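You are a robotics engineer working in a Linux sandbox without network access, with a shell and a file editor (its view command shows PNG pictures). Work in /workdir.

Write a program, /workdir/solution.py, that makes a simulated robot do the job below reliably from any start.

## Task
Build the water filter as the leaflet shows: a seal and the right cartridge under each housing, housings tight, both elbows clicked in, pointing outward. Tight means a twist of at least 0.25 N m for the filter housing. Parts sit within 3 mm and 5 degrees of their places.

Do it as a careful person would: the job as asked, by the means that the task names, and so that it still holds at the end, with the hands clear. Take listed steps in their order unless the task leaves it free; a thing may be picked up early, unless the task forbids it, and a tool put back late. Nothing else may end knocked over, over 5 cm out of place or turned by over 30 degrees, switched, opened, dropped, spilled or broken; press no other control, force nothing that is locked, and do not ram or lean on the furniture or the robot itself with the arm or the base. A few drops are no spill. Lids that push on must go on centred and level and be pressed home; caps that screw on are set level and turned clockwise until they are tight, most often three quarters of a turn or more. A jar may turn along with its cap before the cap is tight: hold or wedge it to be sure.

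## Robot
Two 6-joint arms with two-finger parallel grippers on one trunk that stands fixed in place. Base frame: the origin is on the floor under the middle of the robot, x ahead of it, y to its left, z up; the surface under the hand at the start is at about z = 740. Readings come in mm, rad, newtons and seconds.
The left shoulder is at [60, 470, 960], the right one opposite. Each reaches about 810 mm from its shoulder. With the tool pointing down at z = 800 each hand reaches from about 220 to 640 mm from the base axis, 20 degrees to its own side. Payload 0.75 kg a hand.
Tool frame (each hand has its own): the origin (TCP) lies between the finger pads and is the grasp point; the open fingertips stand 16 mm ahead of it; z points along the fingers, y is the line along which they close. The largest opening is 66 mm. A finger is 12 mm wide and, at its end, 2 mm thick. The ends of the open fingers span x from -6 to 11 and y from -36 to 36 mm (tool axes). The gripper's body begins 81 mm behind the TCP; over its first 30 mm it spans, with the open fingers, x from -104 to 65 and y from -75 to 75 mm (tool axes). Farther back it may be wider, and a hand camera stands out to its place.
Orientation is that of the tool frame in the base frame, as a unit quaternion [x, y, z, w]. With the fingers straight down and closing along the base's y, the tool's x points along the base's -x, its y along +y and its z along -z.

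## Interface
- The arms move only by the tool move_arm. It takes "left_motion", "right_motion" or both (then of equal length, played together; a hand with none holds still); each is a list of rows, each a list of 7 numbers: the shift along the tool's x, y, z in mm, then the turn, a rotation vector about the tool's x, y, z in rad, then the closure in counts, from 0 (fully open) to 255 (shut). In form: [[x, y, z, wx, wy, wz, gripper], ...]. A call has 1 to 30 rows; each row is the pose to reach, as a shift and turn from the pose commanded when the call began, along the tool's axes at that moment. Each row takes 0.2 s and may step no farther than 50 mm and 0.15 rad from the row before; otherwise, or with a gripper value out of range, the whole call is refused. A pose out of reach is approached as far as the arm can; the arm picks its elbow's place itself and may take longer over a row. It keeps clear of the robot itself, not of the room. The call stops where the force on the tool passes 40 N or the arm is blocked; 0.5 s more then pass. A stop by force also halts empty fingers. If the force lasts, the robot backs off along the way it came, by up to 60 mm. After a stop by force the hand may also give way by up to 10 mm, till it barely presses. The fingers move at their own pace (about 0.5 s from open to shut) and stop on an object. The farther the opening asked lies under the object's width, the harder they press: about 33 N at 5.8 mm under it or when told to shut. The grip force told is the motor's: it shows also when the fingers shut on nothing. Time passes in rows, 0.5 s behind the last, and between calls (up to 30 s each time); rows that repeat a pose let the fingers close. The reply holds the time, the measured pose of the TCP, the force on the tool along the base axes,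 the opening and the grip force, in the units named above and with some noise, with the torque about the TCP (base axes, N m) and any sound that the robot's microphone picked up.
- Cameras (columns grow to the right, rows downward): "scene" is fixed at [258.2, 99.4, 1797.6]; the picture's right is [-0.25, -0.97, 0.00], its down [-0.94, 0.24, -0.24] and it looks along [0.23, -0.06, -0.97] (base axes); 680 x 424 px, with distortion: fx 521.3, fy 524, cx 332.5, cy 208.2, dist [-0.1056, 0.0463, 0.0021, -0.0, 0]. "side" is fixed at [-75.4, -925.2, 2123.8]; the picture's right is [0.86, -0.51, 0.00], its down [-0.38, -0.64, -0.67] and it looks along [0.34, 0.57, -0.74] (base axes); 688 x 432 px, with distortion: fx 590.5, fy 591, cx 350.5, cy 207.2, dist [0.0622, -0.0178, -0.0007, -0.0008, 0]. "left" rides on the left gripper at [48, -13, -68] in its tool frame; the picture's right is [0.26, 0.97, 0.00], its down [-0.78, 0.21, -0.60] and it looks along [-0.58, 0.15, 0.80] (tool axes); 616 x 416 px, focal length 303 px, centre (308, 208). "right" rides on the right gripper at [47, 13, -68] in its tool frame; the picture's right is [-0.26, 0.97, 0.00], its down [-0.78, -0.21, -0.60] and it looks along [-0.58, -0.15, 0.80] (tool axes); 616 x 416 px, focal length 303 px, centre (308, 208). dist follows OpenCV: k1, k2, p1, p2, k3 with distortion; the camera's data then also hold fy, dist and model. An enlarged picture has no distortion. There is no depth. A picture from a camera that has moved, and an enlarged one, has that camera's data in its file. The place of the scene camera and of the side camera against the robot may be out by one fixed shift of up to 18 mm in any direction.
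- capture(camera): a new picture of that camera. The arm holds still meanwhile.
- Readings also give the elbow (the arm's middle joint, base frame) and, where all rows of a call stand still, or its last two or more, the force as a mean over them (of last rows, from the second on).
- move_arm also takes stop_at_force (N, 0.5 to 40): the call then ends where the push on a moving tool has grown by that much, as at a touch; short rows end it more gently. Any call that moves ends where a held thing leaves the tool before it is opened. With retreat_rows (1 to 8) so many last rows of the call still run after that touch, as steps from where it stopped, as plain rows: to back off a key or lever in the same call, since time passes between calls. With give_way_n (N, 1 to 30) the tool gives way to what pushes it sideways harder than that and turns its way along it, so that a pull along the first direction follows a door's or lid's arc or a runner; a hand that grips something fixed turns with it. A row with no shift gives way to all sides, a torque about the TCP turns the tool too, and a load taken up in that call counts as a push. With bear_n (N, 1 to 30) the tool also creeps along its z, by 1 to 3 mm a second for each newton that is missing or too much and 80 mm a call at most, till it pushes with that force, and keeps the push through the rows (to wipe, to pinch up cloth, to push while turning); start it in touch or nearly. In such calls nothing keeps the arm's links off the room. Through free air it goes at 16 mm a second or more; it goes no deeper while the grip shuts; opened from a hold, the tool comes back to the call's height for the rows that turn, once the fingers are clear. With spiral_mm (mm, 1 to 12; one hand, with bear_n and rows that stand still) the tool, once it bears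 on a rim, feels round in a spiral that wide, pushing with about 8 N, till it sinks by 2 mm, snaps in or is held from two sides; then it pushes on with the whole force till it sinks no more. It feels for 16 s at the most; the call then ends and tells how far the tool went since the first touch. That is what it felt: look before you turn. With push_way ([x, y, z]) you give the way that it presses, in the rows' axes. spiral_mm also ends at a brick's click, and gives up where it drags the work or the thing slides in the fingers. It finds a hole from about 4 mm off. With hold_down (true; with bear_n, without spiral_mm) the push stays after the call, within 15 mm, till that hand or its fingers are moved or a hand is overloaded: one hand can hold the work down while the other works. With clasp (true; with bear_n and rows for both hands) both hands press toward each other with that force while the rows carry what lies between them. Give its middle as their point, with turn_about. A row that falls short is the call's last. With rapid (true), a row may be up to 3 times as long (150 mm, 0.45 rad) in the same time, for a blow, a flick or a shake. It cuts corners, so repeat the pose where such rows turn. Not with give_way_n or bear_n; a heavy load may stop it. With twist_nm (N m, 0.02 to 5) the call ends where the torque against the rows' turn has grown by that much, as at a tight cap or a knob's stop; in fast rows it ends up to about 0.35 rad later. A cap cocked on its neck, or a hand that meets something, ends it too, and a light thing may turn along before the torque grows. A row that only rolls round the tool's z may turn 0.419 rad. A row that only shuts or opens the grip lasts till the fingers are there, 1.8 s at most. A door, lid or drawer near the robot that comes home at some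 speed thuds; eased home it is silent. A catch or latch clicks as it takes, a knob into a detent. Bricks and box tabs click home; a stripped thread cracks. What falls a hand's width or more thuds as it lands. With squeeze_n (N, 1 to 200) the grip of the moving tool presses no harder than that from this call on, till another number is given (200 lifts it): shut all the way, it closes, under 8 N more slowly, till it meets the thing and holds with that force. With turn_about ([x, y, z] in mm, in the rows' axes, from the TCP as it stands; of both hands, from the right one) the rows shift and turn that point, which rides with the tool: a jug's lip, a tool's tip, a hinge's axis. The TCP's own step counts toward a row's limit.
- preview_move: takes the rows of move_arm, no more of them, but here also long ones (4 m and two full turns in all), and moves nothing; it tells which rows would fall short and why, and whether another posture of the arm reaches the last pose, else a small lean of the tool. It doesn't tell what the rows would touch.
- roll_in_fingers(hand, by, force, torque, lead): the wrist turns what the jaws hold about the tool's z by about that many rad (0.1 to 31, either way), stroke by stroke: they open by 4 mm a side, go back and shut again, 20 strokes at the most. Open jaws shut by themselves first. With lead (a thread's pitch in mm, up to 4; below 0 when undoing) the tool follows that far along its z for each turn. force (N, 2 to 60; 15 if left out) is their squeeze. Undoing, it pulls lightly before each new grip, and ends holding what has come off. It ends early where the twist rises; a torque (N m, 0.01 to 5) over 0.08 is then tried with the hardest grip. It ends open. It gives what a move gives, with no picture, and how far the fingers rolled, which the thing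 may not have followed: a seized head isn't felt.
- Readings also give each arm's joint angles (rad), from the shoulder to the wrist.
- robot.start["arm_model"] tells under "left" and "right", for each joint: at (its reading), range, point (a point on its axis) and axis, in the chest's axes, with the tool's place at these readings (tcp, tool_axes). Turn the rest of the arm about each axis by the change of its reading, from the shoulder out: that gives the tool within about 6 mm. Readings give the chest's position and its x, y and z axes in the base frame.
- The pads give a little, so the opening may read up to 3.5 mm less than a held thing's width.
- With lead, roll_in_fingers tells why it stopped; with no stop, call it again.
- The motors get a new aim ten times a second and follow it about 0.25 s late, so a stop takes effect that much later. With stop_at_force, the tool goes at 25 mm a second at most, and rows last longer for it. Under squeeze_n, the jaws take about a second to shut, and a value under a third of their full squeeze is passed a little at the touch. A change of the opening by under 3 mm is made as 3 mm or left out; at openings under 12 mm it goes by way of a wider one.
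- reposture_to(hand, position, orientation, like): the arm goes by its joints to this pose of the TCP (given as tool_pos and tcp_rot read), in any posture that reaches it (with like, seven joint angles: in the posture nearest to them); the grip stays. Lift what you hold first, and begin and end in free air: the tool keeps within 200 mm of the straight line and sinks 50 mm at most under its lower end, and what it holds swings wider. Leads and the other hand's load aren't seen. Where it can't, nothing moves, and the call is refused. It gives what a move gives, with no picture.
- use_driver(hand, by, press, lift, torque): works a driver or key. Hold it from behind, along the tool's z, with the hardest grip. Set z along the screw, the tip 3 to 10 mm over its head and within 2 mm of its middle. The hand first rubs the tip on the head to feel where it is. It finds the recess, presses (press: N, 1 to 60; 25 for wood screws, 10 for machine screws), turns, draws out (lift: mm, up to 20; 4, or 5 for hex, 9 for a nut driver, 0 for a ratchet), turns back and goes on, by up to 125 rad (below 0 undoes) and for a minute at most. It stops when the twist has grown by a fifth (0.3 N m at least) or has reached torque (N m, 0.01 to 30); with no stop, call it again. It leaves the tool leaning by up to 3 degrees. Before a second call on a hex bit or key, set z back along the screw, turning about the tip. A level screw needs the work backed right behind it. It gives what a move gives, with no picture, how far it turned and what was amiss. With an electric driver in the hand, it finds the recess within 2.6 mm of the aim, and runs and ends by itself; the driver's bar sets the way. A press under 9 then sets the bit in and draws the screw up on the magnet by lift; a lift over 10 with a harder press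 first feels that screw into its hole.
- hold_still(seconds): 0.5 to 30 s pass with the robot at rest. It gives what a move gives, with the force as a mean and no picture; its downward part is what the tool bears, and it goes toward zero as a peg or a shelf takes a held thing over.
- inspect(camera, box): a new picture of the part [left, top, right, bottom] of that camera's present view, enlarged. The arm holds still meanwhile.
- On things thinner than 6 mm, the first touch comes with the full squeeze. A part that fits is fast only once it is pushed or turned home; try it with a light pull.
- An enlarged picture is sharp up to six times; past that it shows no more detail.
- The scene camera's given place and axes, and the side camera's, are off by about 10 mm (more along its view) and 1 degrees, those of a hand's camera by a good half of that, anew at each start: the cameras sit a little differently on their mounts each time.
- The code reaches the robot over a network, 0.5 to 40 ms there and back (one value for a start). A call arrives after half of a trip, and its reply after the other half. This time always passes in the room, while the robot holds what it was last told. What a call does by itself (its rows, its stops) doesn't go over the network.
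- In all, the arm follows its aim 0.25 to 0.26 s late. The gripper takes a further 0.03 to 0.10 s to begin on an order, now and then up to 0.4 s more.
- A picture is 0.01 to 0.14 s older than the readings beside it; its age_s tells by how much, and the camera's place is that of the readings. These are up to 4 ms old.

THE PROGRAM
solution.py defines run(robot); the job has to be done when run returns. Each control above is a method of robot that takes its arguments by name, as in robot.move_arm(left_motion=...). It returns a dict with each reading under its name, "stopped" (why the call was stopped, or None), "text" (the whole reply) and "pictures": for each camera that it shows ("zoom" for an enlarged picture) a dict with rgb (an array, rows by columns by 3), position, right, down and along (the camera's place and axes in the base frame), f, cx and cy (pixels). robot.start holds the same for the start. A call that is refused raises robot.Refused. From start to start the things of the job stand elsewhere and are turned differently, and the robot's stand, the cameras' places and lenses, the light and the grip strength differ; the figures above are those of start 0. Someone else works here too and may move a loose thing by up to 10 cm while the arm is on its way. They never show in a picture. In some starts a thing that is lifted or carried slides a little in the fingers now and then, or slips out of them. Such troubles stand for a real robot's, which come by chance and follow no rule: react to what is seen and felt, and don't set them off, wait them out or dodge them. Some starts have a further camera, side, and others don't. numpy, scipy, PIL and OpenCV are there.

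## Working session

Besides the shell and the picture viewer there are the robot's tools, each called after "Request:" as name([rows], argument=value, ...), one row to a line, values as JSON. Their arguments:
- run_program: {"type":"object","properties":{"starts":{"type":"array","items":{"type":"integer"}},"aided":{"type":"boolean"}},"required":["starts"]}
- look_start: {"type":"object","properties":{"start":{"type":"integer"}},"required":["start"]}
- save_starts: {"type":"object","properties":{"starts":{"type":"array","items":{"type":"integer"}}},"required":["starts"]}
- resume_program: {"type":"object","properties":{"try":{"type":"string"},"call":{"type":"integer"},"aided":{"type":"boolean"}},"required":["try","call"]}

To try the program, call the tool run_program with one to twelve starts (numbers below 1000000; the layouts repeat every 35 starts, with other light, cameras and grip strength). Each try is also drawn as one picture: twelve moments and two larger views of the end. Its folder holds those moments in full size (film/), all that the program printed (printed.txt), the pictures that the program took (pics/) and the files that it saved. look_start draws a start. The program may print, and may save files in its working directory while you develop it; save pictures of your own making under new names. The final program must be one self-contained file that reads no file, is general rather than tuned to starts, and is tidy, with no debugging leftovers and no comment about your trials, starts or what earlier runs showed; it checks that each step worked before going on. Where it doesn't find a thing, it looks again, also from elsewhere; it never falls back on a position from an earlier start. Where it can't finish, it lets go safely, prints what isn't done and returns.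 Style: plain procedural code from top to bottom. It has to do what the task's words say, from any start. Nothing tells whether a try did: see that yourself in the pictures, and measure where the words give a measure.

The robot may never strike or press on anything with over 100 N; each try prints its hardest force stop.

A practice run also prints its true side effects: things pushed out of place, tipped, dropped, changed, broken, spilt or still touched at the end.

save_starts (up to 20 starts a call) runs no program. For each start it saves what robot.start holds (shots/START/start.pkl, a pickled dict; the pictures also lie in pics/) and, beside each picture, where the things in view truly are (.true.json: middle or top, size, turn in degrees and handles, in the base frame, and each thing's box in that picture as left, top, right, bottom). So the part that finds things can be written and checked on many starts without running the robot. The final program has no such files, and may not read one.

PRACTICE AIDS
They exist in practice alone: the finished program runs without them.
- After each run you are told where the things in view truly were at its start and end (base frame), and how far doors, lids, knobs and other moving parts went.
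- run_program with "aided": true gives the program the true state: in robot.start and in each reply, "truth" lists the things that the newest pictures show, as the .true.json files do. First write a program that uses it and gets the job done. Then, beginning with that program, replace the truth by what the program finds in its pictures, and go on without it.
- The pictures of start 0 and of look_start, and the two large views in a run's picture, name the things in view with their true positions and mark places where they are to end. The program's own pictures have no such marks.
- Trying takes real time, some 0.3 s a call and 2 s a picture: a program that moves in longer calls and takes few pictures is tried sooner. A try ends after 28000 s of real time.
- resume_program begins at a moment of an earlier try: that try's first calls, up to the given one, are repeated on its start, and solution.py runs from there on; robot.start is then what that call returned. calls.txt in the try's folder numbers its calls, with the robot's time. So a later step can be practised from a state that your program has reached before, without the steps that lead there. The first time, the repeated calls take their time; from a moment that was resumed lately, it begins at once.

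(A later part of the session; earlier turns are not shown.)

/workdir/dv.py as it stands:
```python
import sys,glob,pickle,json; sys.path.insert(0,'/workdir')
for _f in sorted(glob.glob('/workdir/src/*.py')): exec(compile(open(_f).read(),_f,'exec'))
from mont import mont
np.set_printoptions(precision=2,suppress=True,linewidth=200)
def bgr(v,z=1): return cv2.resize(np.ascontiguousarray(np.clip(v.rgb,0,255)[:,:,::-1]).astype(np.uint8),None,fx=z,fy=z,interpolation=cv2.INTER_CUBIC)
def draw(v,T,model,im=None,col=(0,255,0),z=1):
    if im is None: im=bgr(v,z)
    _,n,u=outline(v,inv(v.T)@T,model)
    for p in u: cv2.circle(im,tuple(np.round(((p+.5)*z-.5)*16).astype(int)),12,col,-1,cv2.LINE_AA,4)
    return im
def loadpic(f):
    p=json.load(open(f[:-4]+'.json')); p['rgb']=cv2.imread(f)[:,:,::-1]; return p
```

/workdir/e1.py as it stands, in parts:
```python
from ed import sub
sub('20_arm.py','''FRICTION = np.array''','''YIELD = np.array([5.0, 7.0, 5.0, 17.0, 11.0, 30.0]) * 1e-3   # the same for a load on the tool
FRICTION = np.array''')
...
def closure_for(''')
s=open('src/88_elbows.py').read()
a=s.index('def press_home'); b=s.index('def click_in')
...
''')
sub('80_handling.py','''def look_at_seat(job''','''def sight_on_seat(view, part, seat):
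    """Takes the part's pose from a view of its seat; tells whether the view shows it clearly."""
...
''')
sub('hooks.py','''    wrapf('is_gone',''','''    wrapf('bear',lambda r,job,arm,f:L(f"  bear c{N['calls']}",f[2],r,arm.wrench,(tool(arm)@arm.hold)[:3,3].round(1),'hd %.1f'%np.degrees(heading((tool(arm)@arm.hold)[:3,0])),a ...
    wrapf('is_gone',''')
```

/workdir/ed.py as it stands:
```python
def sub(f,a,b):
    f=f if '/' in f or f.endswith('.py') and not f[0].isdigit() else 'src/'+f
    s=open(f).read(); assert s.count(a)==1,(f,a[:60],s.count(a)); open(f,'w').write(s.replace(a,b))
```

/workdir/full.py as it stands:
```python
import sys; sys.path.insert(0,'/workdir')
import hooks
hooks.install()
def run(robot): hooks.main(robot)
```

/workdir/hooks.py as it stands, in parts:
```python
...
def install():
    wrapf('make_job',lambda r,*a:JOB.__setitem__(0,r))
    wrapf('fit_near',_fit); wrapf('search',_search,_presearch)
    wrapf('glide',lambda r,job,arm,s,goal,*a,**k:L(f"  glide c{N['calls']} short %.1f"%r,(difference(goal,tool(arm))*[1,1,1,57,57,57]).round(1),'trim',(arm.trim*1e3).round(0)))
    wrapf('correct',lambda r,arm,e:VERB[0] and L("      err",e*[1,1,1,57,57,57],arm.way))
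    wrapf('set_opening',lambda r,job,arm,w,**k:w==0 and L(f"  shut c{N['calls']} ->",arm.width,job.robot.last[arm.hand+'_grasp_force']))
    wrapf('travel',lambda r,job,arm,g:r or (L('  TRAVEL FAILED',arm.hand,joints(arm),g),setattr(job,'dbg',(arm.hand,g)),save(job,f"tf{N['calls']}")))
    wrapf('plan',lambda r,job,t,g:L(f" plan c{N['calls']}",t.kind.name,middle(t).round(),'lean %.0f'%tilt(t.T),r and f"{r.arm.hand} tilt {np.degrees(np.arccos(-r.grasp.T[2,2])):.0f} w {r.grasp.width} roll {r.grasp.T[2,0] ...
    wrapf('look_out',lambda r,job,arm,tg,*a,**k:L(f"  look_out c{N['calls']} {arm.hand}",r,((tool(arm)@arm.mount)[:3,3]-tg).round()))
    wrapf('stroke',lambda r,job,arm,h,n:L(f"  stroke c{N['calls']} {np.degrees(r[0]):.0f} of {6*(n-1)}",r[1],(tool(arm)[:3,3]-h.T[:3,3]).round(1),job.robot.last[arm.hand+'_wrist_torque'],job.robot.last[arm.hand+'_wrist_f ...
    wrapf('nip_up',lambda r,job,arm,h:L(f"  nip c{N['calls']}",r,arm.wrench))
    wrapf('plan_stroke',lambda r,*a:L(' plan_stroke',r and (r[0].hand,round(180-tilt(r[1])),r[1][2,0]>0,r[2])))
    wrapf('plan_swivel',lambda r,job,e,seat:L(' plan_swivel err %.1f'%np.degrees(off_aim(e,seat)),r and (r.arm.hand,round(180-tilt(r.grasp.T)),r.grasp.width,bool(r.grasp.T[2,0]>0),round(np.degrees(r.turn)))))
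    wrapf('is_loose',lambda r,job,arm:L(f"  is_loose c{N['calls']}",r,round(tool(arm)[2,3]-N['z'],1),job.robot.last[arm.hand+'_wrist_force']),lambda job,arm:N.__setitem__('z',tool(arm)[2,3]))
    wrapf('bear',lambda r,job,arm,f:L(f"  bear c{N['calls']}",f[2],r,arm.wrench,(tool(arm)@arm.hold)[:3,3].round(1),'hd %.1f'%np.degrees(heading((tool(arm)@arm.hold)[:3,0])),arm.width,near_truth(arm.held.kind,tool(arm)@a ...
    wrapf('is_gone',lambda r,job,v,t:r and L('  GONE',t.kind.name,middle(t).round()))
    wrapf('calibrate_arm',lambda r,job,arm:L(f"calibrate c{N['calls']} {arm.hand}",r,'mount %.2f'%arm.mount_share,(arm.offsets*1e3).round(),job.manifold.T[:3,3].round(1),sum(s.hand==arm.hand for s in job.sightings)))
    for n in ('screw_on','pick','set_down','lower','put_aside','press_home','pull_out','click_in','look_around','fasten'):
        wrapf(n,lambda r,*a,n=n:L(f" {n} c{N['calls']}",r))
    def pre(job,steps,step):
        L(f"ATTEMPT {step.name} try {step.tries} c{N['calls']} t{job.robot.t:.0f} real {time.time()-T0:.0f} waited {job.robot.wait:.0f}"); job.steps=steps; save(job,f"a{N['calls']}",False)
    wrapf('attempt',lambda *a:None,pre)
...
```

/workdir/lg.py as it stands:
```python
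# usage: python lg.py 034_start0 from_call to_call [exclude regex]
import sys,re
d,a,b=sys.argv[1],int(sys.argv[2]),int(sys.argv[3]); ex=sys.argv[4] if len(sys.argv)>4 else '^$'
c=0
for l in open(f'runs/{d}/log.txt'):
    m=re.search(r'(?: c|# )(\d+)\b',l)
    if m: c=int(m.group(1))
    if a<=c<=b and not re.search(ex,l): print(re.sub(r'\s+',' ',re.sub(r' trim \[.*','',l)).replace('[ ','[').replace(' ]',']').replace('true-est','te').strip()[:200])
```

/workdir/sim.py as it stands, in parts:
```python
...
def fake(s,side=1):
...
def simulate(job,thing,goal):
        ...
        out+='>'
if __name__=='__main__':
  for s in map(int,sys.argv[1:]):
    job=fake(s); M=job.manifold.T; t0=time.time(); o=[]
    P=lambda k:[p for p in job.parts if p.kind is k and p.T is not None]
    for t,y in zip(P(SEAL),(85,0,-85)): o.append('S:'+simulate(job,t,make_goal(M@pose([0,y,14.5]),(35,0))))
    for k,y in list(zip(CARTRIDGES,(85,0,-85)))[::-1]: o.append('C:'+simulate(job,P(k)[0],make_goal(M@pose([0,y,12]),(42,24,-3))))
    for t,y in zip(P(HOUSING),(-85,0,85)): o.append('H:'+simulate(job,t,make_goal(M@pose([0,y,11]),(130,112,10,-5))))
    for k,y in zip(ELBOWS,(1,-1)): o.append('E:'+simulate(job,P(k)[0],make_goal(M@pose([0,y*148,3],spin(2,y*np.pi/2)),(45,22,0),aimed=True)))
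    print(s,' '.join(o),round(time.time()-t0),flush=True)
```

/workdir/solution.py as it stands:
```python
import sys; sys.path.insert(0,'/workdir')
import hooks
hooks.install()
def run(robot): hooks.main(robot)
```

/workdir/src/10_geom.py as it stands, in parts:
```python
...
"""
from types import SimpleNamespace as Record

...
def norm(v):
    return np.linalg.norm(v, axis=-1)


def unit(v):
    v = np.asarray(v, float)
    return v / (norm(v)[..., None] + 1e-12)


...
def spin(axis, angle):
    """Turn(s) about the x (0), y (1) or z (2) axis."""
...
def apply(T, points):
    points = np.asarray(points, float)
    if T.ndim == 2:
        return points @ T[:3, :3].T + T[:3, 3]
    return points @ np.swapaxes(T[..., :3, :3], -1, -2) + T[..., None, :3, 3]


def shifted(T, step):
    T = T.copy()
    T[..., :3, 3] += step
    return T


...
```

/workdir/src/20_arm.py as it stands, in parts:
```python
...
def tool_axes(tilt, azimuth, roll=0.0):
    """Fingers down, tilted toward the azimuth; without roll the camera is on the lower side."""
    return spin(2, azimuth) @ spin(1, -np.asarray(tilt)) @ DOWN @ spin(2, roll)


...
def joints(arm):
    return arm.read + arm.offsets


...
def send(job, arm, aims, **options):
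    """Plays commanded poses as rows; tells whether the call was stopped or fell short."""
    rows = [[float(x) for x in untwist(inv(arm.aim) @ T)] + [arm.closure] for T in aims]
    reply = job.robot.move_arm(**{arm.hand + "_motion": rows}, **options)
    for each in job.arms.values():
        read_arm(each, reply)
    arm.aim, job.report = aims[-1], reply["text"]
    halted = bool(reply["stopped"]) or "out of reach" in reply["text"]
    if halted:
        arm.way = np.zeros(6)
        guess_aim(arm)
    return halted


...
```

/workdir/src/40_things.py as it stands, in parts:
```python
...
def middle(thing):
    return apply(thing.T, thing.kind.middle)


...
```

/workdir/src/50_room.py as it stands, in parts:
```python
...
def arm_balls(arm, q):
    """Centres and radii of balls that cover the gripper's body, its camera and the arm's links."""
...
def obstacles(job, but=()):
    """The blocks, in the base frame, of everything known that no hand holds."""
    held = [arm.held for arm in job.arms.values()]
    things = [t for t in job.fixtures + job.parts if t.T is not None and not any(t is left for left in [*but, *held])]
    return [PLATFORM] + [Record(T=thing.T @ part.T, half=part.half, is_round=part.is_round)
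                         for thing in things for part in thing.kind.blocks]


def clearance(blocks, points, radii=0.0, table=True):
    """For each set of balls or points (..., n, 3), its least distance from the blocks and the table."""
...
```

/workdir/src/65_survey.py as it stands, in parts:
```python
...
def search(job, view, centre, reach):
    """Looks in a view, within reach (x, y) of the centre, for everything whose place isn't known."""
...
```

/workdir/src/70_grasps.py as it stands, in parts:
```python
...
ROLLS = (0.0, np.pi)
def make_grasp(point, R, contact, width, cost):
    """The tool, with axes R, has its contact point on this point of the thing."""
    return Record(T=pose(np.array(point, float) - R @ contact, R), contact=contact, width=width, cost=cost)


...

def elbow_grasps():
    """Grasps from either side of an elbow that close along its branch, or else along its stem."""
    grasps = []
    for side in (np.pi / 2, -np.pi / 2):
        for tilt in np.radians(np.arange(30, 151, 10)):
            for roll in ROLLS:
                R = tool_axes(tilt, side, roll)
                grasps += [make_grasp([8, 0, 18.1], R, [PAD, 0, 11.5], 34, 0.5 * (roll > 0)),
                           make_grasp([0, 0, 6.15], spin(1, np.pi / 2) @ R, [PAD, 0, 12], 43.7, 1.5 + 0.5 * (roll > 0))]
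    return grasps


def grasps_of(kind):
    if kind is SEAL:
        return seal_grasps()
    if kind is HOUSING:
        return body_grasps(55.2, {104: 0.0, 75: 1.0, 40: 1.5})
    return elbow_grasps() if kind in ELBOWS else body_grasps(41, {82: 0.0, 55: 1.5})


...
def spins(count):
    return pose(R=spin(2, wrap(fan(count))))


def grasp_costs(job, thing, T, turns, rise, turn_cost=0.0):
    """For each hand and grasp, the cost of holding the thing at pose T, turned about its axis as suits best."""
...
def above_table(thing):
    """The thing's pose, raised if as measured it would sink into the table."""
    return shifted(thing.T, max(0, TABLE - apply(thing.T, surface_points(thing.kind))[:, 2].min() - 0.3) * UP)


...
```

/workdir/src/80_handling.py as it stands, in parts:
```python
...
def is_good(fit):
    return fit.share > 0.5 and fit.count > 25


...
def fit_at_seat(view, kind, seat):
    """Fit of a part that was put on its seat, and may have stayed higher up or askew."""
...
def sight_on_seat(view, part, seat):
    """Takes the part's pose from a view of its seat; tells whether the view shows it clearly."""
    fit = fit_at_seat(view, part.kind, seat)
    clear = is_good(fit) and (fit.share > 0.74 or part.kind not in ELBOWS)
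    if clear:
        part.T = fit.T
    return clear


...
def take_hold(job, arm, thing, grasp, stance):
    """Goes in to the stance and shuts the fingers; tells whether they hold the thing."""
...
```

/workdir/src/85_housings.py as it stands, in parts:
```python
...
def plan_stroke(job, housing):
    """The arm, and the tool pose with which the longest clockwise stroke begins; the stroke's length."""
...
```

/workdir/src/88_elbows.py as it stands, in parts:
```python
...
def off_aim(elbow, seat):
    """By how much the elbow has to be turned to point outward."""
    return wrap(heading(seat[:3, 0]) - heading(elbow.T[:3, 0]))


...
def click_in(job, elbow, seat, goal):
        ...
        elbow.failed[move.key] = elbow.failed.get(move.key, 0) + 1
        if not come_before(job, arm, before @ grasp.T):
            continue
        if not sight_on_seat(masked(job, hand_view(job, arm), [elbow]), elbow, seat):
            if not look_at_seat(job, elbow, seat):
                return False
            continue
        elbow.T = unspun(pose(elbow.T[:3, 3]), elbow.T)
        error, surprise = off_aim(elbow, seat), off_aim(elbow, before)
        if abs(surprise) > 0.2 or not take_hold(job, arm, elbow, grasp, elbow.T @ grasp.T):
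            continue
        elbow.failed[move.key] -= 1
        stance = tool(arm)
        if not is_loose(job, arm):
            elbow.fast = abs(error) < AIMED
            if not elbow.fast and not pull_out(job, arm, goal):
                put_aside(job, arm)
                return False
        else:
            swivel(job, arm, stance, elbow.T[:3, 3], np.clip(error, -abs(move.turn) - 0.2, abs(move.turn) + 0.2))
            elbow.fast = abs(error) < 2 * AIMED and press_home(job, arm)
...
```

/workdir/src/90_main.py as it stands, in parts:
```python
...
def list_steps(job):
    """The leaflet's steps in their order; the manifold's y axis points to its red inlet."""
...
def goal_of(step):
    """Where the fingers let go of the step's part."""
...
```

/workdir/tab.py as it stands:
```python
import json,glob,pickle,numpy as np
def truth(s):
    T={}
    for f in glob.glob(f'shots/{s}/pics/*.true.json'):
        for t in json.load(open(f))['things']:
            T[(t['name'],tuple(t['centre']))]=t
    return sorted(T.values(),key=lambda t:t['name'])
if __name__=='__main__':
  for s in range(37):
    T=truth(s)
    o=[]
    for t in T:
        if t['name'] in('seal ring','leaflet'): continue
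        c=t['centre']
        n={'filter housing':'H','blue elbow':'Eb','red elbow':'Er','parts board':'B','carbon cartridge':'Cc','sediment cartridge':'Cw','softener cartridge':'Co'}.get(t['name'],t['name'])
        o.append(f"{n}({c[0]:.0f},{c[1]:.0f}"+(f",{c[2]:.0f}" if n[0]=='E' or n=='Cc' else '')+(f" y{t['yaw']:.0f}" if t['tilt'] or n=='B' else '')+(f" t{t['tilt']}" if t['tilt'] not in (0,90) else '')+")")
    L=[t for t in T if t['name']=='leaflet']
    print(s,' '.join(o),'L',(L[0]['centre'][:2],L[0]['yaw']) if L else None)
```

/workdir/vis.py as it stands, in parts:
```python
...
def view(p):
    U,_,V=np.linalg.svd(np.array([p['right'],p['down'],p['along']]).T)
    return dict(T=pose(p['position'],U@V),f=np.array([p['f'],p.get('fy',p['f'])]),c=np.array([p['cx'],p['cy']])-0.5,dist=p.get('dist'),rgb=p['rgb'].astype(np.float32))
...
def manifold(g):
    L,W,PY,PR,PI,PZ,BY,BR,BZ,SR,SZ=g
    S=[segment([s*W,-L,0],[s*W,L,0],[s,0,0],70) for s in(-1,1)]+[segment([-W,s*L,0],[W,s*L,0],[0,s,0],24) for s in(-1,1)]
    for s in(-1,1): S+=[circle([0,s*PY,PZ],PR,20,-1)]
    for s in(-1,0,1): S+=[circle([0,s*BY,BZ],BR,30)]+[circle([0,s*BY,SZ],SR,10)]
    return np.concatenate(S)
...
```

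View /workdir/v/m.jpg

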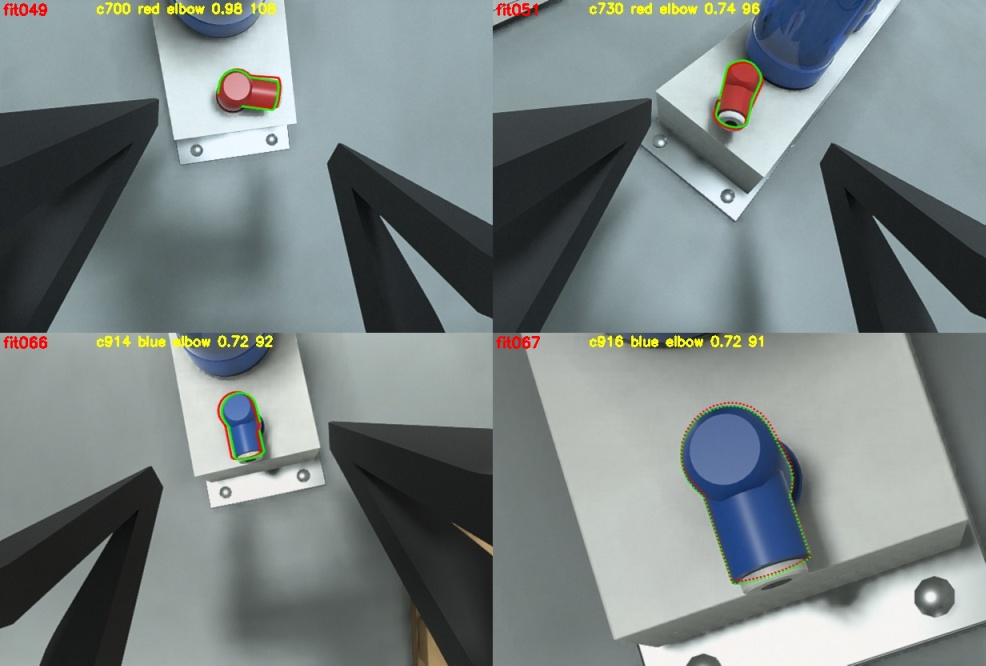

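```bash
cd /workdir && python - <<'EOF'
from ed import sub
sub('80_handling.py','''    """Takes the part's pose from a view of its seat; tells whether the view shows it clearly."""
    fit = fit_at_seat(view, part.kind, seat)
    clear = is_good(fit) and (fit.share > 0.74 or part.kind not in ELBOWS)
''','''    """Takes the part's pose from a view of its seat; tells whether it shows clearly, an elbow not end on."""
    fit = fit_at_seat(view, part.kind, seat)
    end_on = part.kind in ELBOWS and abs(unit(view.T[:3, 3] - apply(fit.T, part.kind.middle)) @ fit.T[:3, 0]) > 0.68
    clear = is_good(fit) and not end_on
''')
sub('88_elbows.py','''        error, surprise = off_aim(elbow, seat), off_aim(elbow, before)
        if abs(surprise) > 0.2 or not take_hold(job, arm, elbow, grasp, elbow.T @ grasp.T):
            continue
        elbow.failed[move.key] -= 1
''','''        error, as_planned = off_aim(elbow, seat), abs(off_aim(elbow, before)) < 0.2
        if as_planned and not take_hold(job, arm, elbow, grasp, elbow.T @ grasp.T):
            continue
        elbow.failed[move.key] -= 1
        if not as_planned:
            continue
''')
sub('20_arm.py','''    reply = job.robot.move_arm(**{arm.hand + "_motion": rows}, **options)
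''','''    try:
        reply = job.robot.move_arm(**{arm.hand + "_motion": rows}, **options)
    except job.robot.Refused:
        return True
''')
sub('20_arm.py','''tells whether the call was stopped or fell short."""''','''tells whether the call was refused, was stopped or fell short."""''')
sub('hooks.py',''''trim',(arm.trim*1e3).round(0)))''',''''F',arm.wrench[:3],*(['STALL clear %.1f'%clearance(obstacles(job),*arm_balls(arm,joints(arm)))] if r>3.5 else [])))''')
s=open('sim.py').read()
a=s.index('if __name__')
s=s[:a]+'''if __name__=='__main__':
  for s in map(int,sys.argv[1:]):
    job=fake(s); t0=time.time(); o=[]; used=[]
    for step in list_steps(job):
        c=[p for p in job.parts if p.kind is step.kind and p.T is not None and not any(p is u for u in used)]
        if not c: o.append('?'); continue
        p=min(c,key=lambda p:norm(middle(p)-job.manifold.T[:3,3])); used.append(p)
        o.append(simulate(job,p,goal_of(step))); p.T=step.seat
        if step.kind is HOUSING: f=plan_stroke(job,p); o[-1]+='/%s%d'%(f[0].hand[0],f[2]) if f else '/NOSTROKE'
    print(s,' '.join(o),flush=True)
'''
open('sim.py','w').write(s)
EOF
(python sim.py $(seq 0 2 34) > v/s0.txt & python sim.py $(seq 1 2 33) > v/s1.txt; wait); cat v/s0.txt v/s1.txt | sort -n
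```

```text
0 r40(4) r20(2) r20(3) l40(1) l20(0) l10(0) l60(6)/r25 l30(0)/l21 l60(1)/l25 r90(11)>l70 r90(13)>r50
1 r40(5) r20(2) r0(2) l40(1) l20(0) l10(0) l50(3)/r25 l70(3)/l19 l20(0)/l25 r90(11)>l60 r140(23)>r70
2 r0(14)>l10 r40(4) r20(2) l20(0) l10(0) l0(0) l110(14)>r50/l21 l20(0)/l25 l110(10)>l60/l25 r90(11)>l60 r90(12)>r50
3 r30(4) r20(2) r10(2) l40(1) l20(0) l10(0) l100(9)>r60/r25 l30(1)/r19 l20(0)/l25 r90(11)>l60 r50(4)
4 r40(4) r20(2) r0(2) l40(2) l30(1) l10(0) l100(11)>r50/r25 l70(2)/l17 l120(8)>l50/l25 r90(11)>l60 r90(12)>r50
5 r40(4) r20(2) r0(2) l40(1) l20(0) l10(0) l120(10)>r50/r25 l30(0)/l21 l20(0)/l25 r90(11)>l70 r90(12)>r50
6 r40(5) r20(2) r10(2) l40(1) l20(0) l10(0) l50(2)/r25 l40(1)/l19 l20(0)/l25 r90(11)>l60 r60(4)
7 r30(4) r10(2) r0(2) l50(2) l40(1) l10(0) l90(11)>r60/r25 l40(1)/r22 l60(2)/l24 r90(12)>l60 r50(4)
8 r40(4) r20(2) r0(2) l40(1) l20(0) l10(0) l70(2)/r25 l30(0)/l21 l110(8)>l50/l25 r90(11)>l60 r90(14)>r70
9 r20(15)>l0 r40(5) r30(2) l20(0) l0(0) l0(0) l120(9)>l60/l21 l60(2)/l25 l0(0)/l25 r90(14)>l60 r90(25)>r50
10 r40(5) r20(2) r10(2) l40(1) l20(0) l10(0) l120(11)>r50/r25 l30(0)/l19 l70(6)/l25 r90(11)>l60 r50(4)
11 r40(4) r20(2) r0(2) l40(1) l20(0) l10(0) l70(6)/r25 l70(2)/l19 l110(8)>l50/l25 r90(11)>l60 r90(17)>r70
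12 r50(7) r30(3) r10(2) l30(1) l10(0) l0(0) l120(8)>l50/r25 l70(6)/l25 l70(6)/l25 r90(14)>l60 r90(15)>r70
13 r40(4) r20(2) r0(2) l40(1) l20(0) l10(0) l50(3)/r25 l50(2)/l19 l70(3)/l25 r90(13)>l70 r60(4)
14 r40(3) r20(2) r30(3) l50(3) r20(0) l20(0) l60(16)>r70/r25 l60(2)/r18 l50(1)/l22 r90(11)>l60 r90(14)>r60
15 r20(15)>l0 r40(5) r20(2) l20(0) l0(0) l0(0) l60(2)/l23 l70(7)/l25 l0(0)/l25 r90(11)>l60 r90(12)>r50
16 r40(6) r30(3) r10(2) l40(1) l20(0) l10(0) l120(10)>r50/r25 l30(0)/l21 l20(0)/l25 r90(11)>l60 r70(4)
17 r40(5) r20(2) r10(2) l40(1) l20(0) l10(0) l70(7)/r25 l70(4)/l21 l70(2)/l25 r90(11)>l60 r90(16)>r50
18 r50(8) r30(3) r10(2) l30(1) l10(0) l0(0) l120(12)>l50/r24 l20(0)/l24 l10(0)/l25 r90(12)>l60 r60(4)
19 r10(15)>l0 r40(4) r10(3) l30(1) l10(0) l0(0) l130(9)>l60/r21 l20(0)/l25 l120(8)>l60/l25 r130(19)>l70 r50(3)
20 r40(5) r20(3) r0(2) l40(1) l20(0) l0(0) l70(3)/r25 l70(5)/l23 l50(1)/l25 r90(12)>l60 r90(19)>r50
21 r30(5) r20(2) r0(2) l40(1) l20(0) l10(0) l120(10)>r50/r25 l30(1)/r21 l50(1)/l25 r90(11)>l60 r90(11)>r50
22 r40(4) r20(2) r0(2) l40(2) l30(1) l10(0) NONE/r25 l70(2)/l17 l70(2)/l25 r90(13)>l60 r110(13)>r50
23 r0(14)>l0 r40(4) r20(2) l40(1) l20(0) l10(0) l70(10)/r19 l30(0)/l19 l20(0)/l25 r90(18)>l60 r90(14)>r50
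24 r50(9) r30(3) r10(2) l30(1) l10(0) l0(0) l70(6)/r24 l20(0)/l24 l70(7)/l25 r90(11)>l60 r60(4)
25 r10(2) r10(2) r0(2) l20(6)>r0 r10(0) l20(0) r120(13)>r60/r25 l50(3)/r25 l30(0)/r20 r70(7) r90(12)>r60
26 r30(4) r10(2) r0(2) l50(2) l30(0) l10(0) l90(14)>r60/r25 l40(1)/r24 l50(1)/l24 r100(12)>l70 r50(5)
27 r30(5) r20(2) r0(2) l40(1) l20(0) l10(0) l120(9)>r50/r25 l70(2)/r19 l70(4)/l25 r90(11)>l70 r90(14)>r50
28 r0(15)>l0 r40(4) r20(3) l40(1) l20(0) l10(0) l120(13)>l60/r17 l30(0)/l21 l60(2)/l25 r90(11)>l60 r50(8)
29 r10(15)>l0 r40(4) r20(2) l20(0) l10(0) l0(0) l70(7)/l19 l50(1)/l25 l20(0)/l25 r90(11)>l60 r120(14)>r60
30 r20(15)>l0 r40(4) r20(2) l20(0) l0(0) l0(0) l30(0)/l25 l60(2)/l25 l0(0)/l25 r90(12)>l60 r90(13)>r50
31 r30(4) r20(2) r0(2) l40(1) l20(0) l10(0) l70(4)/r25 l50(1)/r18 l50(1)/l25 r90(11)>l70 r110(12)>r50
32 r40(5) r20(2) r10(2) l70(6) l40(1) l20(0) l120(10)>r70/r25 l50(2)/r13 l70(2)/l18 r90(11)>l70 r60(5)
33 r30(4) r30(2) r10(2) l40(1) r20(0) l10(0) l120(9)>r50/r25 l30(1)/r17 l50(1)/l25 NONE r70(6)
34 r50(7) r30(3) r10(2) l50(2) l30(1) l20(0) l110(16)>r50/r24 l70(4)/l16 l70(2)/l20 r90(11)>l60 r60(6)
```

```bash
cd /workdir && python tab.py | sed -n '23p;34p;10p;2p' | cut -c1-330; cat > t24.py <<'EOF'
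from sim import *
for side in (1,-1):
  job=fake(33,side); step=list_steps(job)[-2]; p=job.parts[6]
  for t in job.parts[:6]+job.parts[8:]: t.T=None
  print(middle(p),grasp_costs(job,p,above_table(p),spins(1),35).min(1), simulate(job,p,goal_of(step)))
EOF
python t24.py
```

```text
1 Eb(742,-331,749 y122) Cc(433,275,791) H(606,138) H(586,270 y143) H(544,408) B(541,-330 y-88) Er(592,-525,749 y-12) Cw(427,496) Co(389,357) L None
9 Eb(624,-336,751 y-145) Cc(436,363,791) H(623,253 y-59) H(592,402 y-105) H(583,538) B(567,-247 y-111) Er(487,-348,753 y-142) Cw(276,469) Co(350,350) L None
22 Eb(657,-441,749 y61) Cc(396,166,791) H(568,83 y-82) H(611,258 y136) H(623,382 y178) B(518,-350 y-98) Er(435,-428,752 y-139 t97) Cw(434,419) Co(409,265) L None
33 Eb(541,-525,749 y81) Cc(344,50,791) H(571,170 y-78) H(595,295) H(626,391 y-148) B(649,-323 y-62) Er(725,-418,751 y32 t98) Cw(440,379) Co(310,218) L ([757.0, 71.0], -85.0)
[ 724.79 -425.21  751.  ] [inf inf] NONE
[ 718.43 -415.03  751.  ] [inf inf] NONE
```

View /workdir/shots/33/pics/000_scene.png

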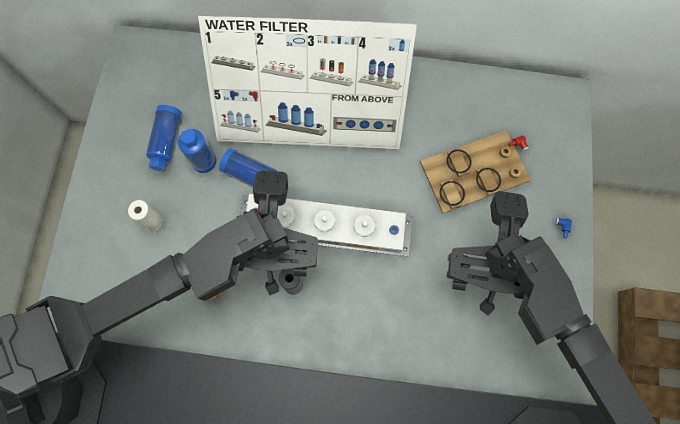

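```bash
cd /workdir && python - <<'EOF'
s=open('src/70_grasps.py').read()
a=s.index('def elbow_grasps'); b=s.index('def grasps_of')
s=s[:a]+'''def elbow_grasps():
    """Grasps from either side of an elbow: from end to end of its branch or stem, or else across one of them."""
    grasps, swap, contact = [], spin(1, np.pi / 2), [PAD, 0, 11.7]
    for side, roll in product((np.pi / 2, -np.pi / 2), ROLLS):
        extra = 0.5 * (roll > 0)
        for tilt in np.radians(np.arange(30, 151, 10)):
            R = tool_axes(tilt, side, roll)
            grasps += [make_grasp([8, 0, 18.1], R, contact, 34, extra),
                       make_grasp([0, 0, 6.15], swap @ R, contact, 43.7, 1.5 + extra)]
        for tilt, skew in product(np.radians([80, 100, 115, 130, 145]), (-0.4, 0, 0.4)):
            R, S = tool_axes(tilt, side + skew, roll), swap @ tool_axes(np.pi - tilt, side + skew, roll)
            grasps += [make_grasp([0, 0, 3.5], R, contact, 18, 3.5 + extra),
                       make_grasp([16.5, 0, 18.1], S, contact, 15.7, 3 + extra)]
    return grasps


'''+s[b:]
open('src/70_grasps.py','w').write(s)
from ed import sub
sub('10_geom.py','from types import','from itertools import product\nfrom types import')
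EOF
cat > t24.py <<'EOF'
from sim import *
for side in (1,-1):
  job=fake(33,side); step=list_steps(job)[-2]; p=job.parts[6]
  for t in job.parts[:6]+job.parts[8:]: t.T=None
  t0=time.time(); print(middle(p),grasp_costs(job,p,above_table(p),spins(1),35).min(1), simulate(job,p,goal_of(step)),time.time()-t0)
job.fixtures[2].T=None
for x,y in ((700,-400),(740,-400),(770,-400),(800,-400),(740,-250),(700,-600),(300,-450),(250,-300)):
    c=[]
    for r in p.kind.rests[::2]:
        p.T=shifted(r,[x,y,0]); c.append(grasp_costs(job,p,above_table(p),spins(1),35).min())
    print(x,y,np.array(c).round(0))
EOF
python t24.py
```

```text
[ 724.79 -425.21  751.  ] [ inf 11.1] r100(38)>l70 1.3232815265655518
[ 718.43 -415.03  751.  ] [  inf 10.34] r80(43)>r50 2.560450553894043
700 -400 [1. 2. 2. 2. 2. 2. 1. 2. 2. 2. 2. 2. 1. 2. 3. 2. 2. 2. 1. 2. 2. 2. 2. 2.]
740 -400 [ 3.  3. inf  5.  3.  6.  4.  3.  5.  4.  4. inf  4.  4. inf  5.  3.  5.  4.  3.  5. inf  4.  5.]
770 -400 [inf inf inf  5. inf inf inf inf inf  6. inf inf inf inf inf  6.  8. inf inf inf inf  5. inf inf]
800 -400 [inf inf inf inf inf inf inf inf inf inf inf inf inf inf inf inf inf inf inf inf inf inf inf inf]
740 -250 [inf inf inf inf  5. inf inf  5. inf inf inf inf inf inf inf inf  7. inf  7.  5. inf inf  6. inf]
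700 -600 [2. 3. 2. 2. 3. 2. 2. 3. 2. 2. 5. 2. 2. 4. 3. 2. 3. 2. 2. 3. 2. 2. 4. 2.]
300 -450 [1. 1. 1. 1. 1. 0. 0. 0. 1. 1. 1. 1. 1. 1. 1. 1. 1. 0. 0. 0. 1. 1. 1. 1.]
250 -300 [1. 1. 1. 1. 1. 1. 1. 1. 1. 1. 1. 1. 1. 1. 1. 1. 1. 1. 1. 1. 1. 1. 1. 1.]
```

```bash
cd /workdir
cat > build.sh <<'EOF'
cat src/*.py > solution.py; python -m py_compile solution.py && awk 'length>120{print FILENAME":"FNR": "length}' src/*.py; wc -l solution.py
EOF
cat > rep.py <<'EOF'
# anomaly report: python rep.py 035
import sys,re,glob,os
for d in sorted(glob.glob(f'runs/{sys.argv[1]}*'),key=lambda d:int(d.split('start')[1])):
    if not os.path.exists(d+'/log.txt'): continue
    out=[]; cur=''; nips=[]
    for l in open(d+'/log.txt'):
        l=re.sub(r'\s+',' ',l).strip(); m=re.search(r'(?: c|# )(\d+)\b',l); c=m.group(1) if m else ''
        if l.startswith('ATTEMPT'):
            w=l.split(); name=w[1][:4]+('E' if 'elbow' in l else '')+'-'+w[w.index('the')+1][:3]; t=w[w.index('try')+1]
            out.append(f'|{name}{t if t!="1" else ""}@{c}')
        elif l.startswith('END'): out.append('|'+l)
        elif l.startswith('plan c') and 'final False' in l: out.append('via')
        elif l.startswith('plan c') and l.endswith('None'): out.append('NOPLAN')
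        elif l.startswith('nip'): out.append('n%.2f'%float(l.split()[2]))
        elif l.startswith('#'):
            if 'torque grew' in l or l.endswith("['heard: snap']"): continue
            out.append(f'[{c} '+re.sub(r"stopped in row \d+ |\(the readings.*?\)|[\[\]']|the ",'',l[len(c)+3:])[:70]+']')
        elif re.match(r'(screw_on|pick|set_down|lower|press_home|pull_out|click_in|fasten) c\d+ False',l): out.append(l.split()[0].upper()+c)
        elif re.match(r'(put_aside|look_around|pull_out)',l): out.append(l.split()[0]+c)
        elif l.startswith('TRAVEL'): out.append('TRAVELFAIL')
        elif l.startswith('GONE'): out.append(l)
        elif l.startswith('search') and 'None' in l: out.append('MISSING:'+','.join(re.findall(r"\('([a-z ]+)', None",l)))
        elif l.startswith('calibrate') and ('False' in l or not l.endswith('6')): out.append(l)
        elif l.startswith('fit') and float(l.split()[4])<0.55: out.append(l.split()[0]+':'+l.split()[4])
    print(d[5:],' '.join(out))
EOF
python rep.py 034; cp full.py solution.py
```

```text
034_start0 |seal-inl@41 |seal-mid@70 |seal-out@99 |soft-out@128 LOWER153 LOWER170 |carb-mid@198 FASTEN230 |carb-mid2@236 |sedi-inl@243 |hous-out@283 |hous-mid@386 |hous-inl@498 [609 (left hand): force on tool passed its limit at 40 N  ] |redE-inl@630 via |redE-inl2@659 |blueE-out@782 via |blueE-out2@812 CLICK_IN930 FASTEN930 |blueE-out3@935 |END c964 t1584 real 2098 waited 2035 cpu 66
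034_start1 |seal-inl@37 |seal-mid@67 |seal-out@96 |soft-out@125 LOWER149 LOWER166 LOWER182 |carb-mid@209 |sedi-inl@248 |hous-out@288 LOWER312 LOWER324 LOWER339 LOWER351 SET_DOWN352 put_aside365 |hous-out2@370 |hous-mid@470 |hous-inl@575 |redE-inl@677 via |redE-inl2@706 |blueE-out@812 via |blueE-out2@842 |END c956 t1584 real 2064 waited 2002 cpu 66
```

Request:
run_program(starts=[2,9,25,23,4,33], aided=true)

```text
start 2: the program ran to its end; ended at 1580 s after 915 calls; force stops 0; side effects: none; picture: runs/035_start2/film.png
truly, at the start (base frame, mm): seal ring middle [518.0, -154.0, 760.0], turned -95.0 degrees; sediment cartridge middle [414.0, 430.0, 791.0], turned -160.0 degrees; seal ring middle [511.0, -244.0, 760.0], turned -95.0 degrees; carbon cartridge middle [447.0, 352.0, 791.0], turned 170.0 degrees; seal ring middle [577.0, -204.0, 760.0], turned -95.0 degrees; softener cartridge middle [540.0, 444.0, 791.0], turned -165.0 degrees; filter housing middle [586.0, 123.0, 769.0], turned -67.0 degrees; filter housing middle [620.0, 389.0, 811.0], turned -95.0 degrees; filter housing middle [689.0, 386.0, 769.0], turned -65.0 degrees; red elbow middle [384.0, -290.0, 749.0], turned 143.0 degrees; blue elbow middle [519.0, -392.0, 749.0], turned -69.0 degrees
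truly, at the end (base frame, mm): seal ring middle [479.0, 185.0, 782.0], turned 91.0 degrees; sediment cartridge middle [481.0, 185.0, 843.0], turned 175.0 degrees; seal ring middle [480.0, 15.0, 782.0], turned -19.0 degrees; carbon cartridge middle [480.0, 99.0, 843.0], turned 148.0 degrees; seal ring middle [480.0, 100.0, 782.0], turned -17.0 degrees; softener cartridge middle [481.0, 14.0, 843.0], turned 169.0 degrees; filter housing middle [480.0, 15.0, 855.0], turned -142.0 degrees; filter housing middle [480.0, 100.0, 855.0], turned -140.0 degrees; filter housing middle [480.0, 185.0, 855.0], turned 39.0 degrees; red elbow middle [480.0, 256.0, 789.0], turned -90.0 degrees; blue elbow middle [474.0, -54.0, 790.0], turned -137.0 degrees
Not done: blue elbow at the outlet

start 9: the program ran to its end; ended at 1708 s after 997 calls; force stops 0; side effects: none; picture: runs/035_start9/film.png
truly, at the start (base frame, mm): seal ring middle [564.0, -163.0, 760.0], turned -111.0 degrees; sediment cartridge middle [276.0, 469.0, 791.0], turned -34.0 degrees; seal ring middle [532.0, -247.0, 760.0], turned -111.0 degrees; carbon cartridge middle [436.0, 363.0, 791.0], turned -86.0 degrees; seal ring middle [607.0, -227.0, 760.0], turned -111.0 degrees; softener cartridge middle [350.0, 350.0, 791.0], turned -41.0 degrees; filter housing middle [623.0, 253.0, 769.0], turned -59.0 degrees; filter housing middle [592.0, 402.0, 769.0], turned -105.0 degrees; filter housing middle [583.0, 538.0, 811.0], turned -81.0 degrees; red elbow middle [487.0, -348.0, 753.0], turned -142.0 degrees; blue elbow middle [624.0, -336.0, 751.0], turned -145.0 degrees; parts board middle [567.0, -247.0, 750.0], turned -111.0 degrees
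truly, at the end (base frame, mm): seal ring middle [480.0, 185.0, 782.0], turned -41.0 degrees; sediment cartridge middle [479.0, 185.0, 843.0], turned -64.0 degrees; seal ring middle [480.0, 99.0, 782.0], turned -14.0 degrees; carbon cartridge middle [480.0, 100.0, 843.0], turned -118.0 degrees; seal ring middle [480.0, 15.0, 782.0], turned -75.0 degrees; softener cartridge middle [480.0, 14.0, 843.0], turned -21.0 degrees; filter housing middle [480.0, 15.0, 855.0], turned 165.0 degrees; filter housing middle [480.0, 100.0, 855.0], turned 173.0 degrees; filter housing middle [480.0, 185.0, 855.0], turned -131.0 degrees; red elbow middle [480.0, 256.0, 789.0], turned -88.0 degrees; blue elbow middle [632.0, -337.0, 751.0], turned -135.0 degrees
Not done: blue elbow at the outlet

start 25: the program ran to its end; ended at 1732 s after 1042 calls; force stops 0; side effects: none; picture: runs/035_start25/film.png
truly, at the start (base frame, mm): seal ring middle [542.0, -387.0, 760.0], turned -89.0 degrees; sediment cartridge middle [513.0, 263.0, 791.0], turned -118.0 degrees; seal ring middle [544.0, -476.0, 760.0], turned -89.0 degrees; carbon cartridge middle [287.0, 54.0, 791.0], turned 16.0 degrees; seal ring middle [606.0, -430.0, 760.0], turned -89.0 degrees; softener cartridge middle [424.0, 245.0, 791.0], turned -25.0 degrees; filter housing middle [615.0, -112.0, 769.0], turned 98.0 degrees; filter housing middle [655.0, 124.0, 811.0], turned -66.0 degrees; filter housing middle [639.0, 293.0, 811.0], turned -111.0 degrees; red elbow middle [398.0, -532.0, 749.0], turned 136.0 degrees; blue elbow middle [395.0, -391.0, 749.0], turned -75.0 degrees; parts board middle [577.0, -463.0, 750.0], turned -89.0 degrees
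truly, at the end (base frame, mm): seal ring middle [480.0, -15.0, 782.0], turned -8.0 degrees; sediment cartridge middle [481.0, -16.0, 843.0], turned -134.0 degrees; seal ring middle [480.0, -185.0, 782.0], turned -36.0 degrees; carbon cartridge middle [480.0, -99.0, 843.0], turned -24.0 degrees; seal ring middle [481.0, -100.0, 782.0], turned -30.0 degrees; softener cartridge middle [480.0, -185.0, 843.0], turned -67.0 degrees; filter housing middle [480.0, -185.0, 855.0], turned -77.0 degrees; filter housing middle [480.0, -100.0, 855.0], turned -134.0 degrees; filter housing middle [480.0, -15.0, 855.0], turned -146.0 degrees; red elbow middle [475.0, 54.0, 790.0], turned -49.0 degrees; blue elbow middle [480.0, -256.0, 789.0], turned -90.0 degrees
Not done: red elbow at the inlet

start 23: the program ran to its end; ended at 1641 s after 861 calls; force stops 0; side effects: none; picture: runs/035_start23/film.png
truly, at the start (base frame, mm): seal ring middle [529.0, -227.0, 760.0], turned -67.0 degrees; sediment cartridge middle [456.0, 461.0, 791.0], turned 68.0 degrees; seal ring middle [564.0, -310.0, 760.0], turned -67.0 degrees; carbon cartridge middle [439.0, 192.0, 791.0], turned -161.0 degrees; seal ring middle [605.0, -244.0, 760.0], turned -67.0 degrees; softener cartridge middle [422.0, 282.0, 791.0], turned -58.0 degrees; filter housing middle [655.0, 172.0, 769.0], turned 99.0 degrees; filter housing middle [633.0, 307.0, 811.0], turned -101.0 degrees; filter housing middle [625.0, 448.0, 811.0], turned -106.0 degrees; red elbow middle [740.0, -443.0, 749.0], turned -162.0 degrees; blue elbow middle [705.0, -358.0, 755.0], turned 18.0 degrees
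truly, at the end (base frame, mm): seal ring middle [530.0, 135.0, 782.0], turned 115.0 degrees; sediment cartridge middle [531.0, 134.0, 843.0], turned 34.0 degrees; seal ring middle [530.0, -35.0, 782.0], turned -15.0 degrees; carbon cartridge middle [529.0, 49.0, 843.0], turned -140.0 degrees; seal ring middle [530.0, 50.0, 782.0], turned -6.0 degrees; softener cartridge middle [529.0, -35.0, 843.0], turned 128.0 degrees; filter housing middle [530.0, 50.0, 855.0], turned -159.0 degrees; filter housing middle [530.0, -35.0, 855.0], turned -170.0 degrees; filter housing middle [530.0, 135.0, 855.0], turned -154.0 degrees; red elbow middle [530.0, 206.0, 789.0], turned -91.0 degrees; blue elbow middle [697.0, -363.0, 757.0], turned 35.0 degrees
Not done: blue elbow at the outlet

start 4: the program ran to its end; ended at 1521 s after 864 calls; force stops 0; side effects: none; picture: runs/035_start4/film.png
truly, at the start (base frame, mm): seal ring middle [542.0, -300.0, 760.0], turned -90.0 degrees; sediment cartridge middle [465.0, 328.0, 791.0], turned 76.0 degrees; seal ring middle [542.0, -390.0, 760.0], turned -90.0 degrees; carbon cartridge middle [372.0, 215.0, 791.0], turned -69.0 degrees; seal ring middle [605.0, -344.0, 760.0], turned -90.0 degrees; softener cartridge middle [371.0, 285.0, 791.0], turned -84.0 degrees; filter housing middle [645.0, 211.0, 769.0], turned 45.0 degrees; filter housing middle [595.0, 328.0, 769.0], turned 159.0 degrees; filter housing middle [668.0, 458.0, 769.0], turned 8.0 degrees; red elbow middle [330.0, -323.0, 749.0], turned 74.0 degrees; blue elbow middle [528.0, -472.0, 762.0], turned 48.0 degrees; parts board middle [575.0, -377.0, 750.0], turned -90.0 degrees
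truly, at the end (base frame, mm): seal ring middle [480.0, 85.0, 782.0], turned -8.0 degrees; sediment cartridge middle [480.0, 84.0, 843.0], turned 57.0 degrees; seal ring middle [480.0, -85.0, 782.0], turned -26.0 degrees; carbon cartridge middle [479.0, -1.0, 843.0], turned -39.0 degrees; seal ring middle [480.0, 0.0, 782.0], turned -31.0 degrees; softener cartridge middle [480.0, -85.0, 843.0], turned -52.0 degrees; filter housing middle [480.0, -85.0, 855.0], turned 174.0 degrees; filter housing middle [480.0, 0.0, 855.0], turned 170.0 degrees; filter housing middle [480.0, 85.0, 855.0], turned 166.0 degrees; red elbow middle [480.0, 156.0, 789.0], turned -91.0 degrees; blue elbow middle [480.0, -156.0, 789.0], turned -91.0 degrees
The filter is built.

start 33: the program ran to its end; ended at 883 s after 454 calls; force stops 0; side effects: none; picture: runs/035_start33/film.png
truly, at the start (base frame, mm): seal ring middle [584.0, -270.0, 760.0], turned -62.0 degrees; sediment cartridge middle [440.0, 379.0, 791.0], turned -114.0 degrees; seal ring middle [626.0, -350.0, 760.0], turned -62.0 degrees; carbon cartridge middle [344.0, 50.0, 791.0], turned 157.0 degrees; seal ring middle [661.0, -281.0, 760.0], turned -62.0 degrees; softener cartridge middle [310.0, 218.0, 791.0], turned 25.0 degrees; filter housing middle [571.0, 170.0, 769.0], turned -78.0 degrees; filter housing middle [595.0, 295.0, 811.0], turned -90.0 degrees; filter housing middle [626.0, 391.0, 769.0], turned -148.0 degrees; red elbow middle [725.0, -418.0, 751.0], turned 32.0 degrees; blue elbow middle [541.0, -525.0, 749.0], turned 81.0 degrees; parts board middle [649.0, -323.0, 750.0], turned -62.0 degrees; leaflet middle [757.0, 71.0, 873.0], turned -85.0 degrees
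truly, at the end (base frame, mm): seal ring middle [433.0, -93.0, 767.0], turned -69.0 degrees; sediment cartridge middle [440.0, 379.0, 791.0], turned -114.0 degrees; seal ring middle [480.0, 0.0, 782.0], turned -17.0 degrees; carbon cartridge middle [344.0, 50.0, 791.0], turned 157.0 degrees; seal ring middle [536.0, -87.0, 763.0], turned 119.0 degrees; softener cartridge middle [310.0, 218.0, 791.0], turned 25.0 degrees; filter housing middle [571.0, 170.0, 769.0], turned -78.0 degrees; filter housing middle [595.0, 295.0, 811.0], turned -90.0 degrees; filter housing middle [626.0, 391.0, 769.0], turned -148.0 degrees; red elbow middle [725.0, -418.0, 751.0], turned 32.0 degrees; blue elbow middle [541.0, -525.0, 749.0], turned 81.0 degrees
Not done: seal at the inlet end; seal at the outlet end; softener cartridge at the outlet end; carbon cartridge at the middle; sediment cartridge at the inlet end; housing at the outlet end; housing at the middle; housing at the inlet end; red elbow at the inlet; blue elbow at the outlet
```

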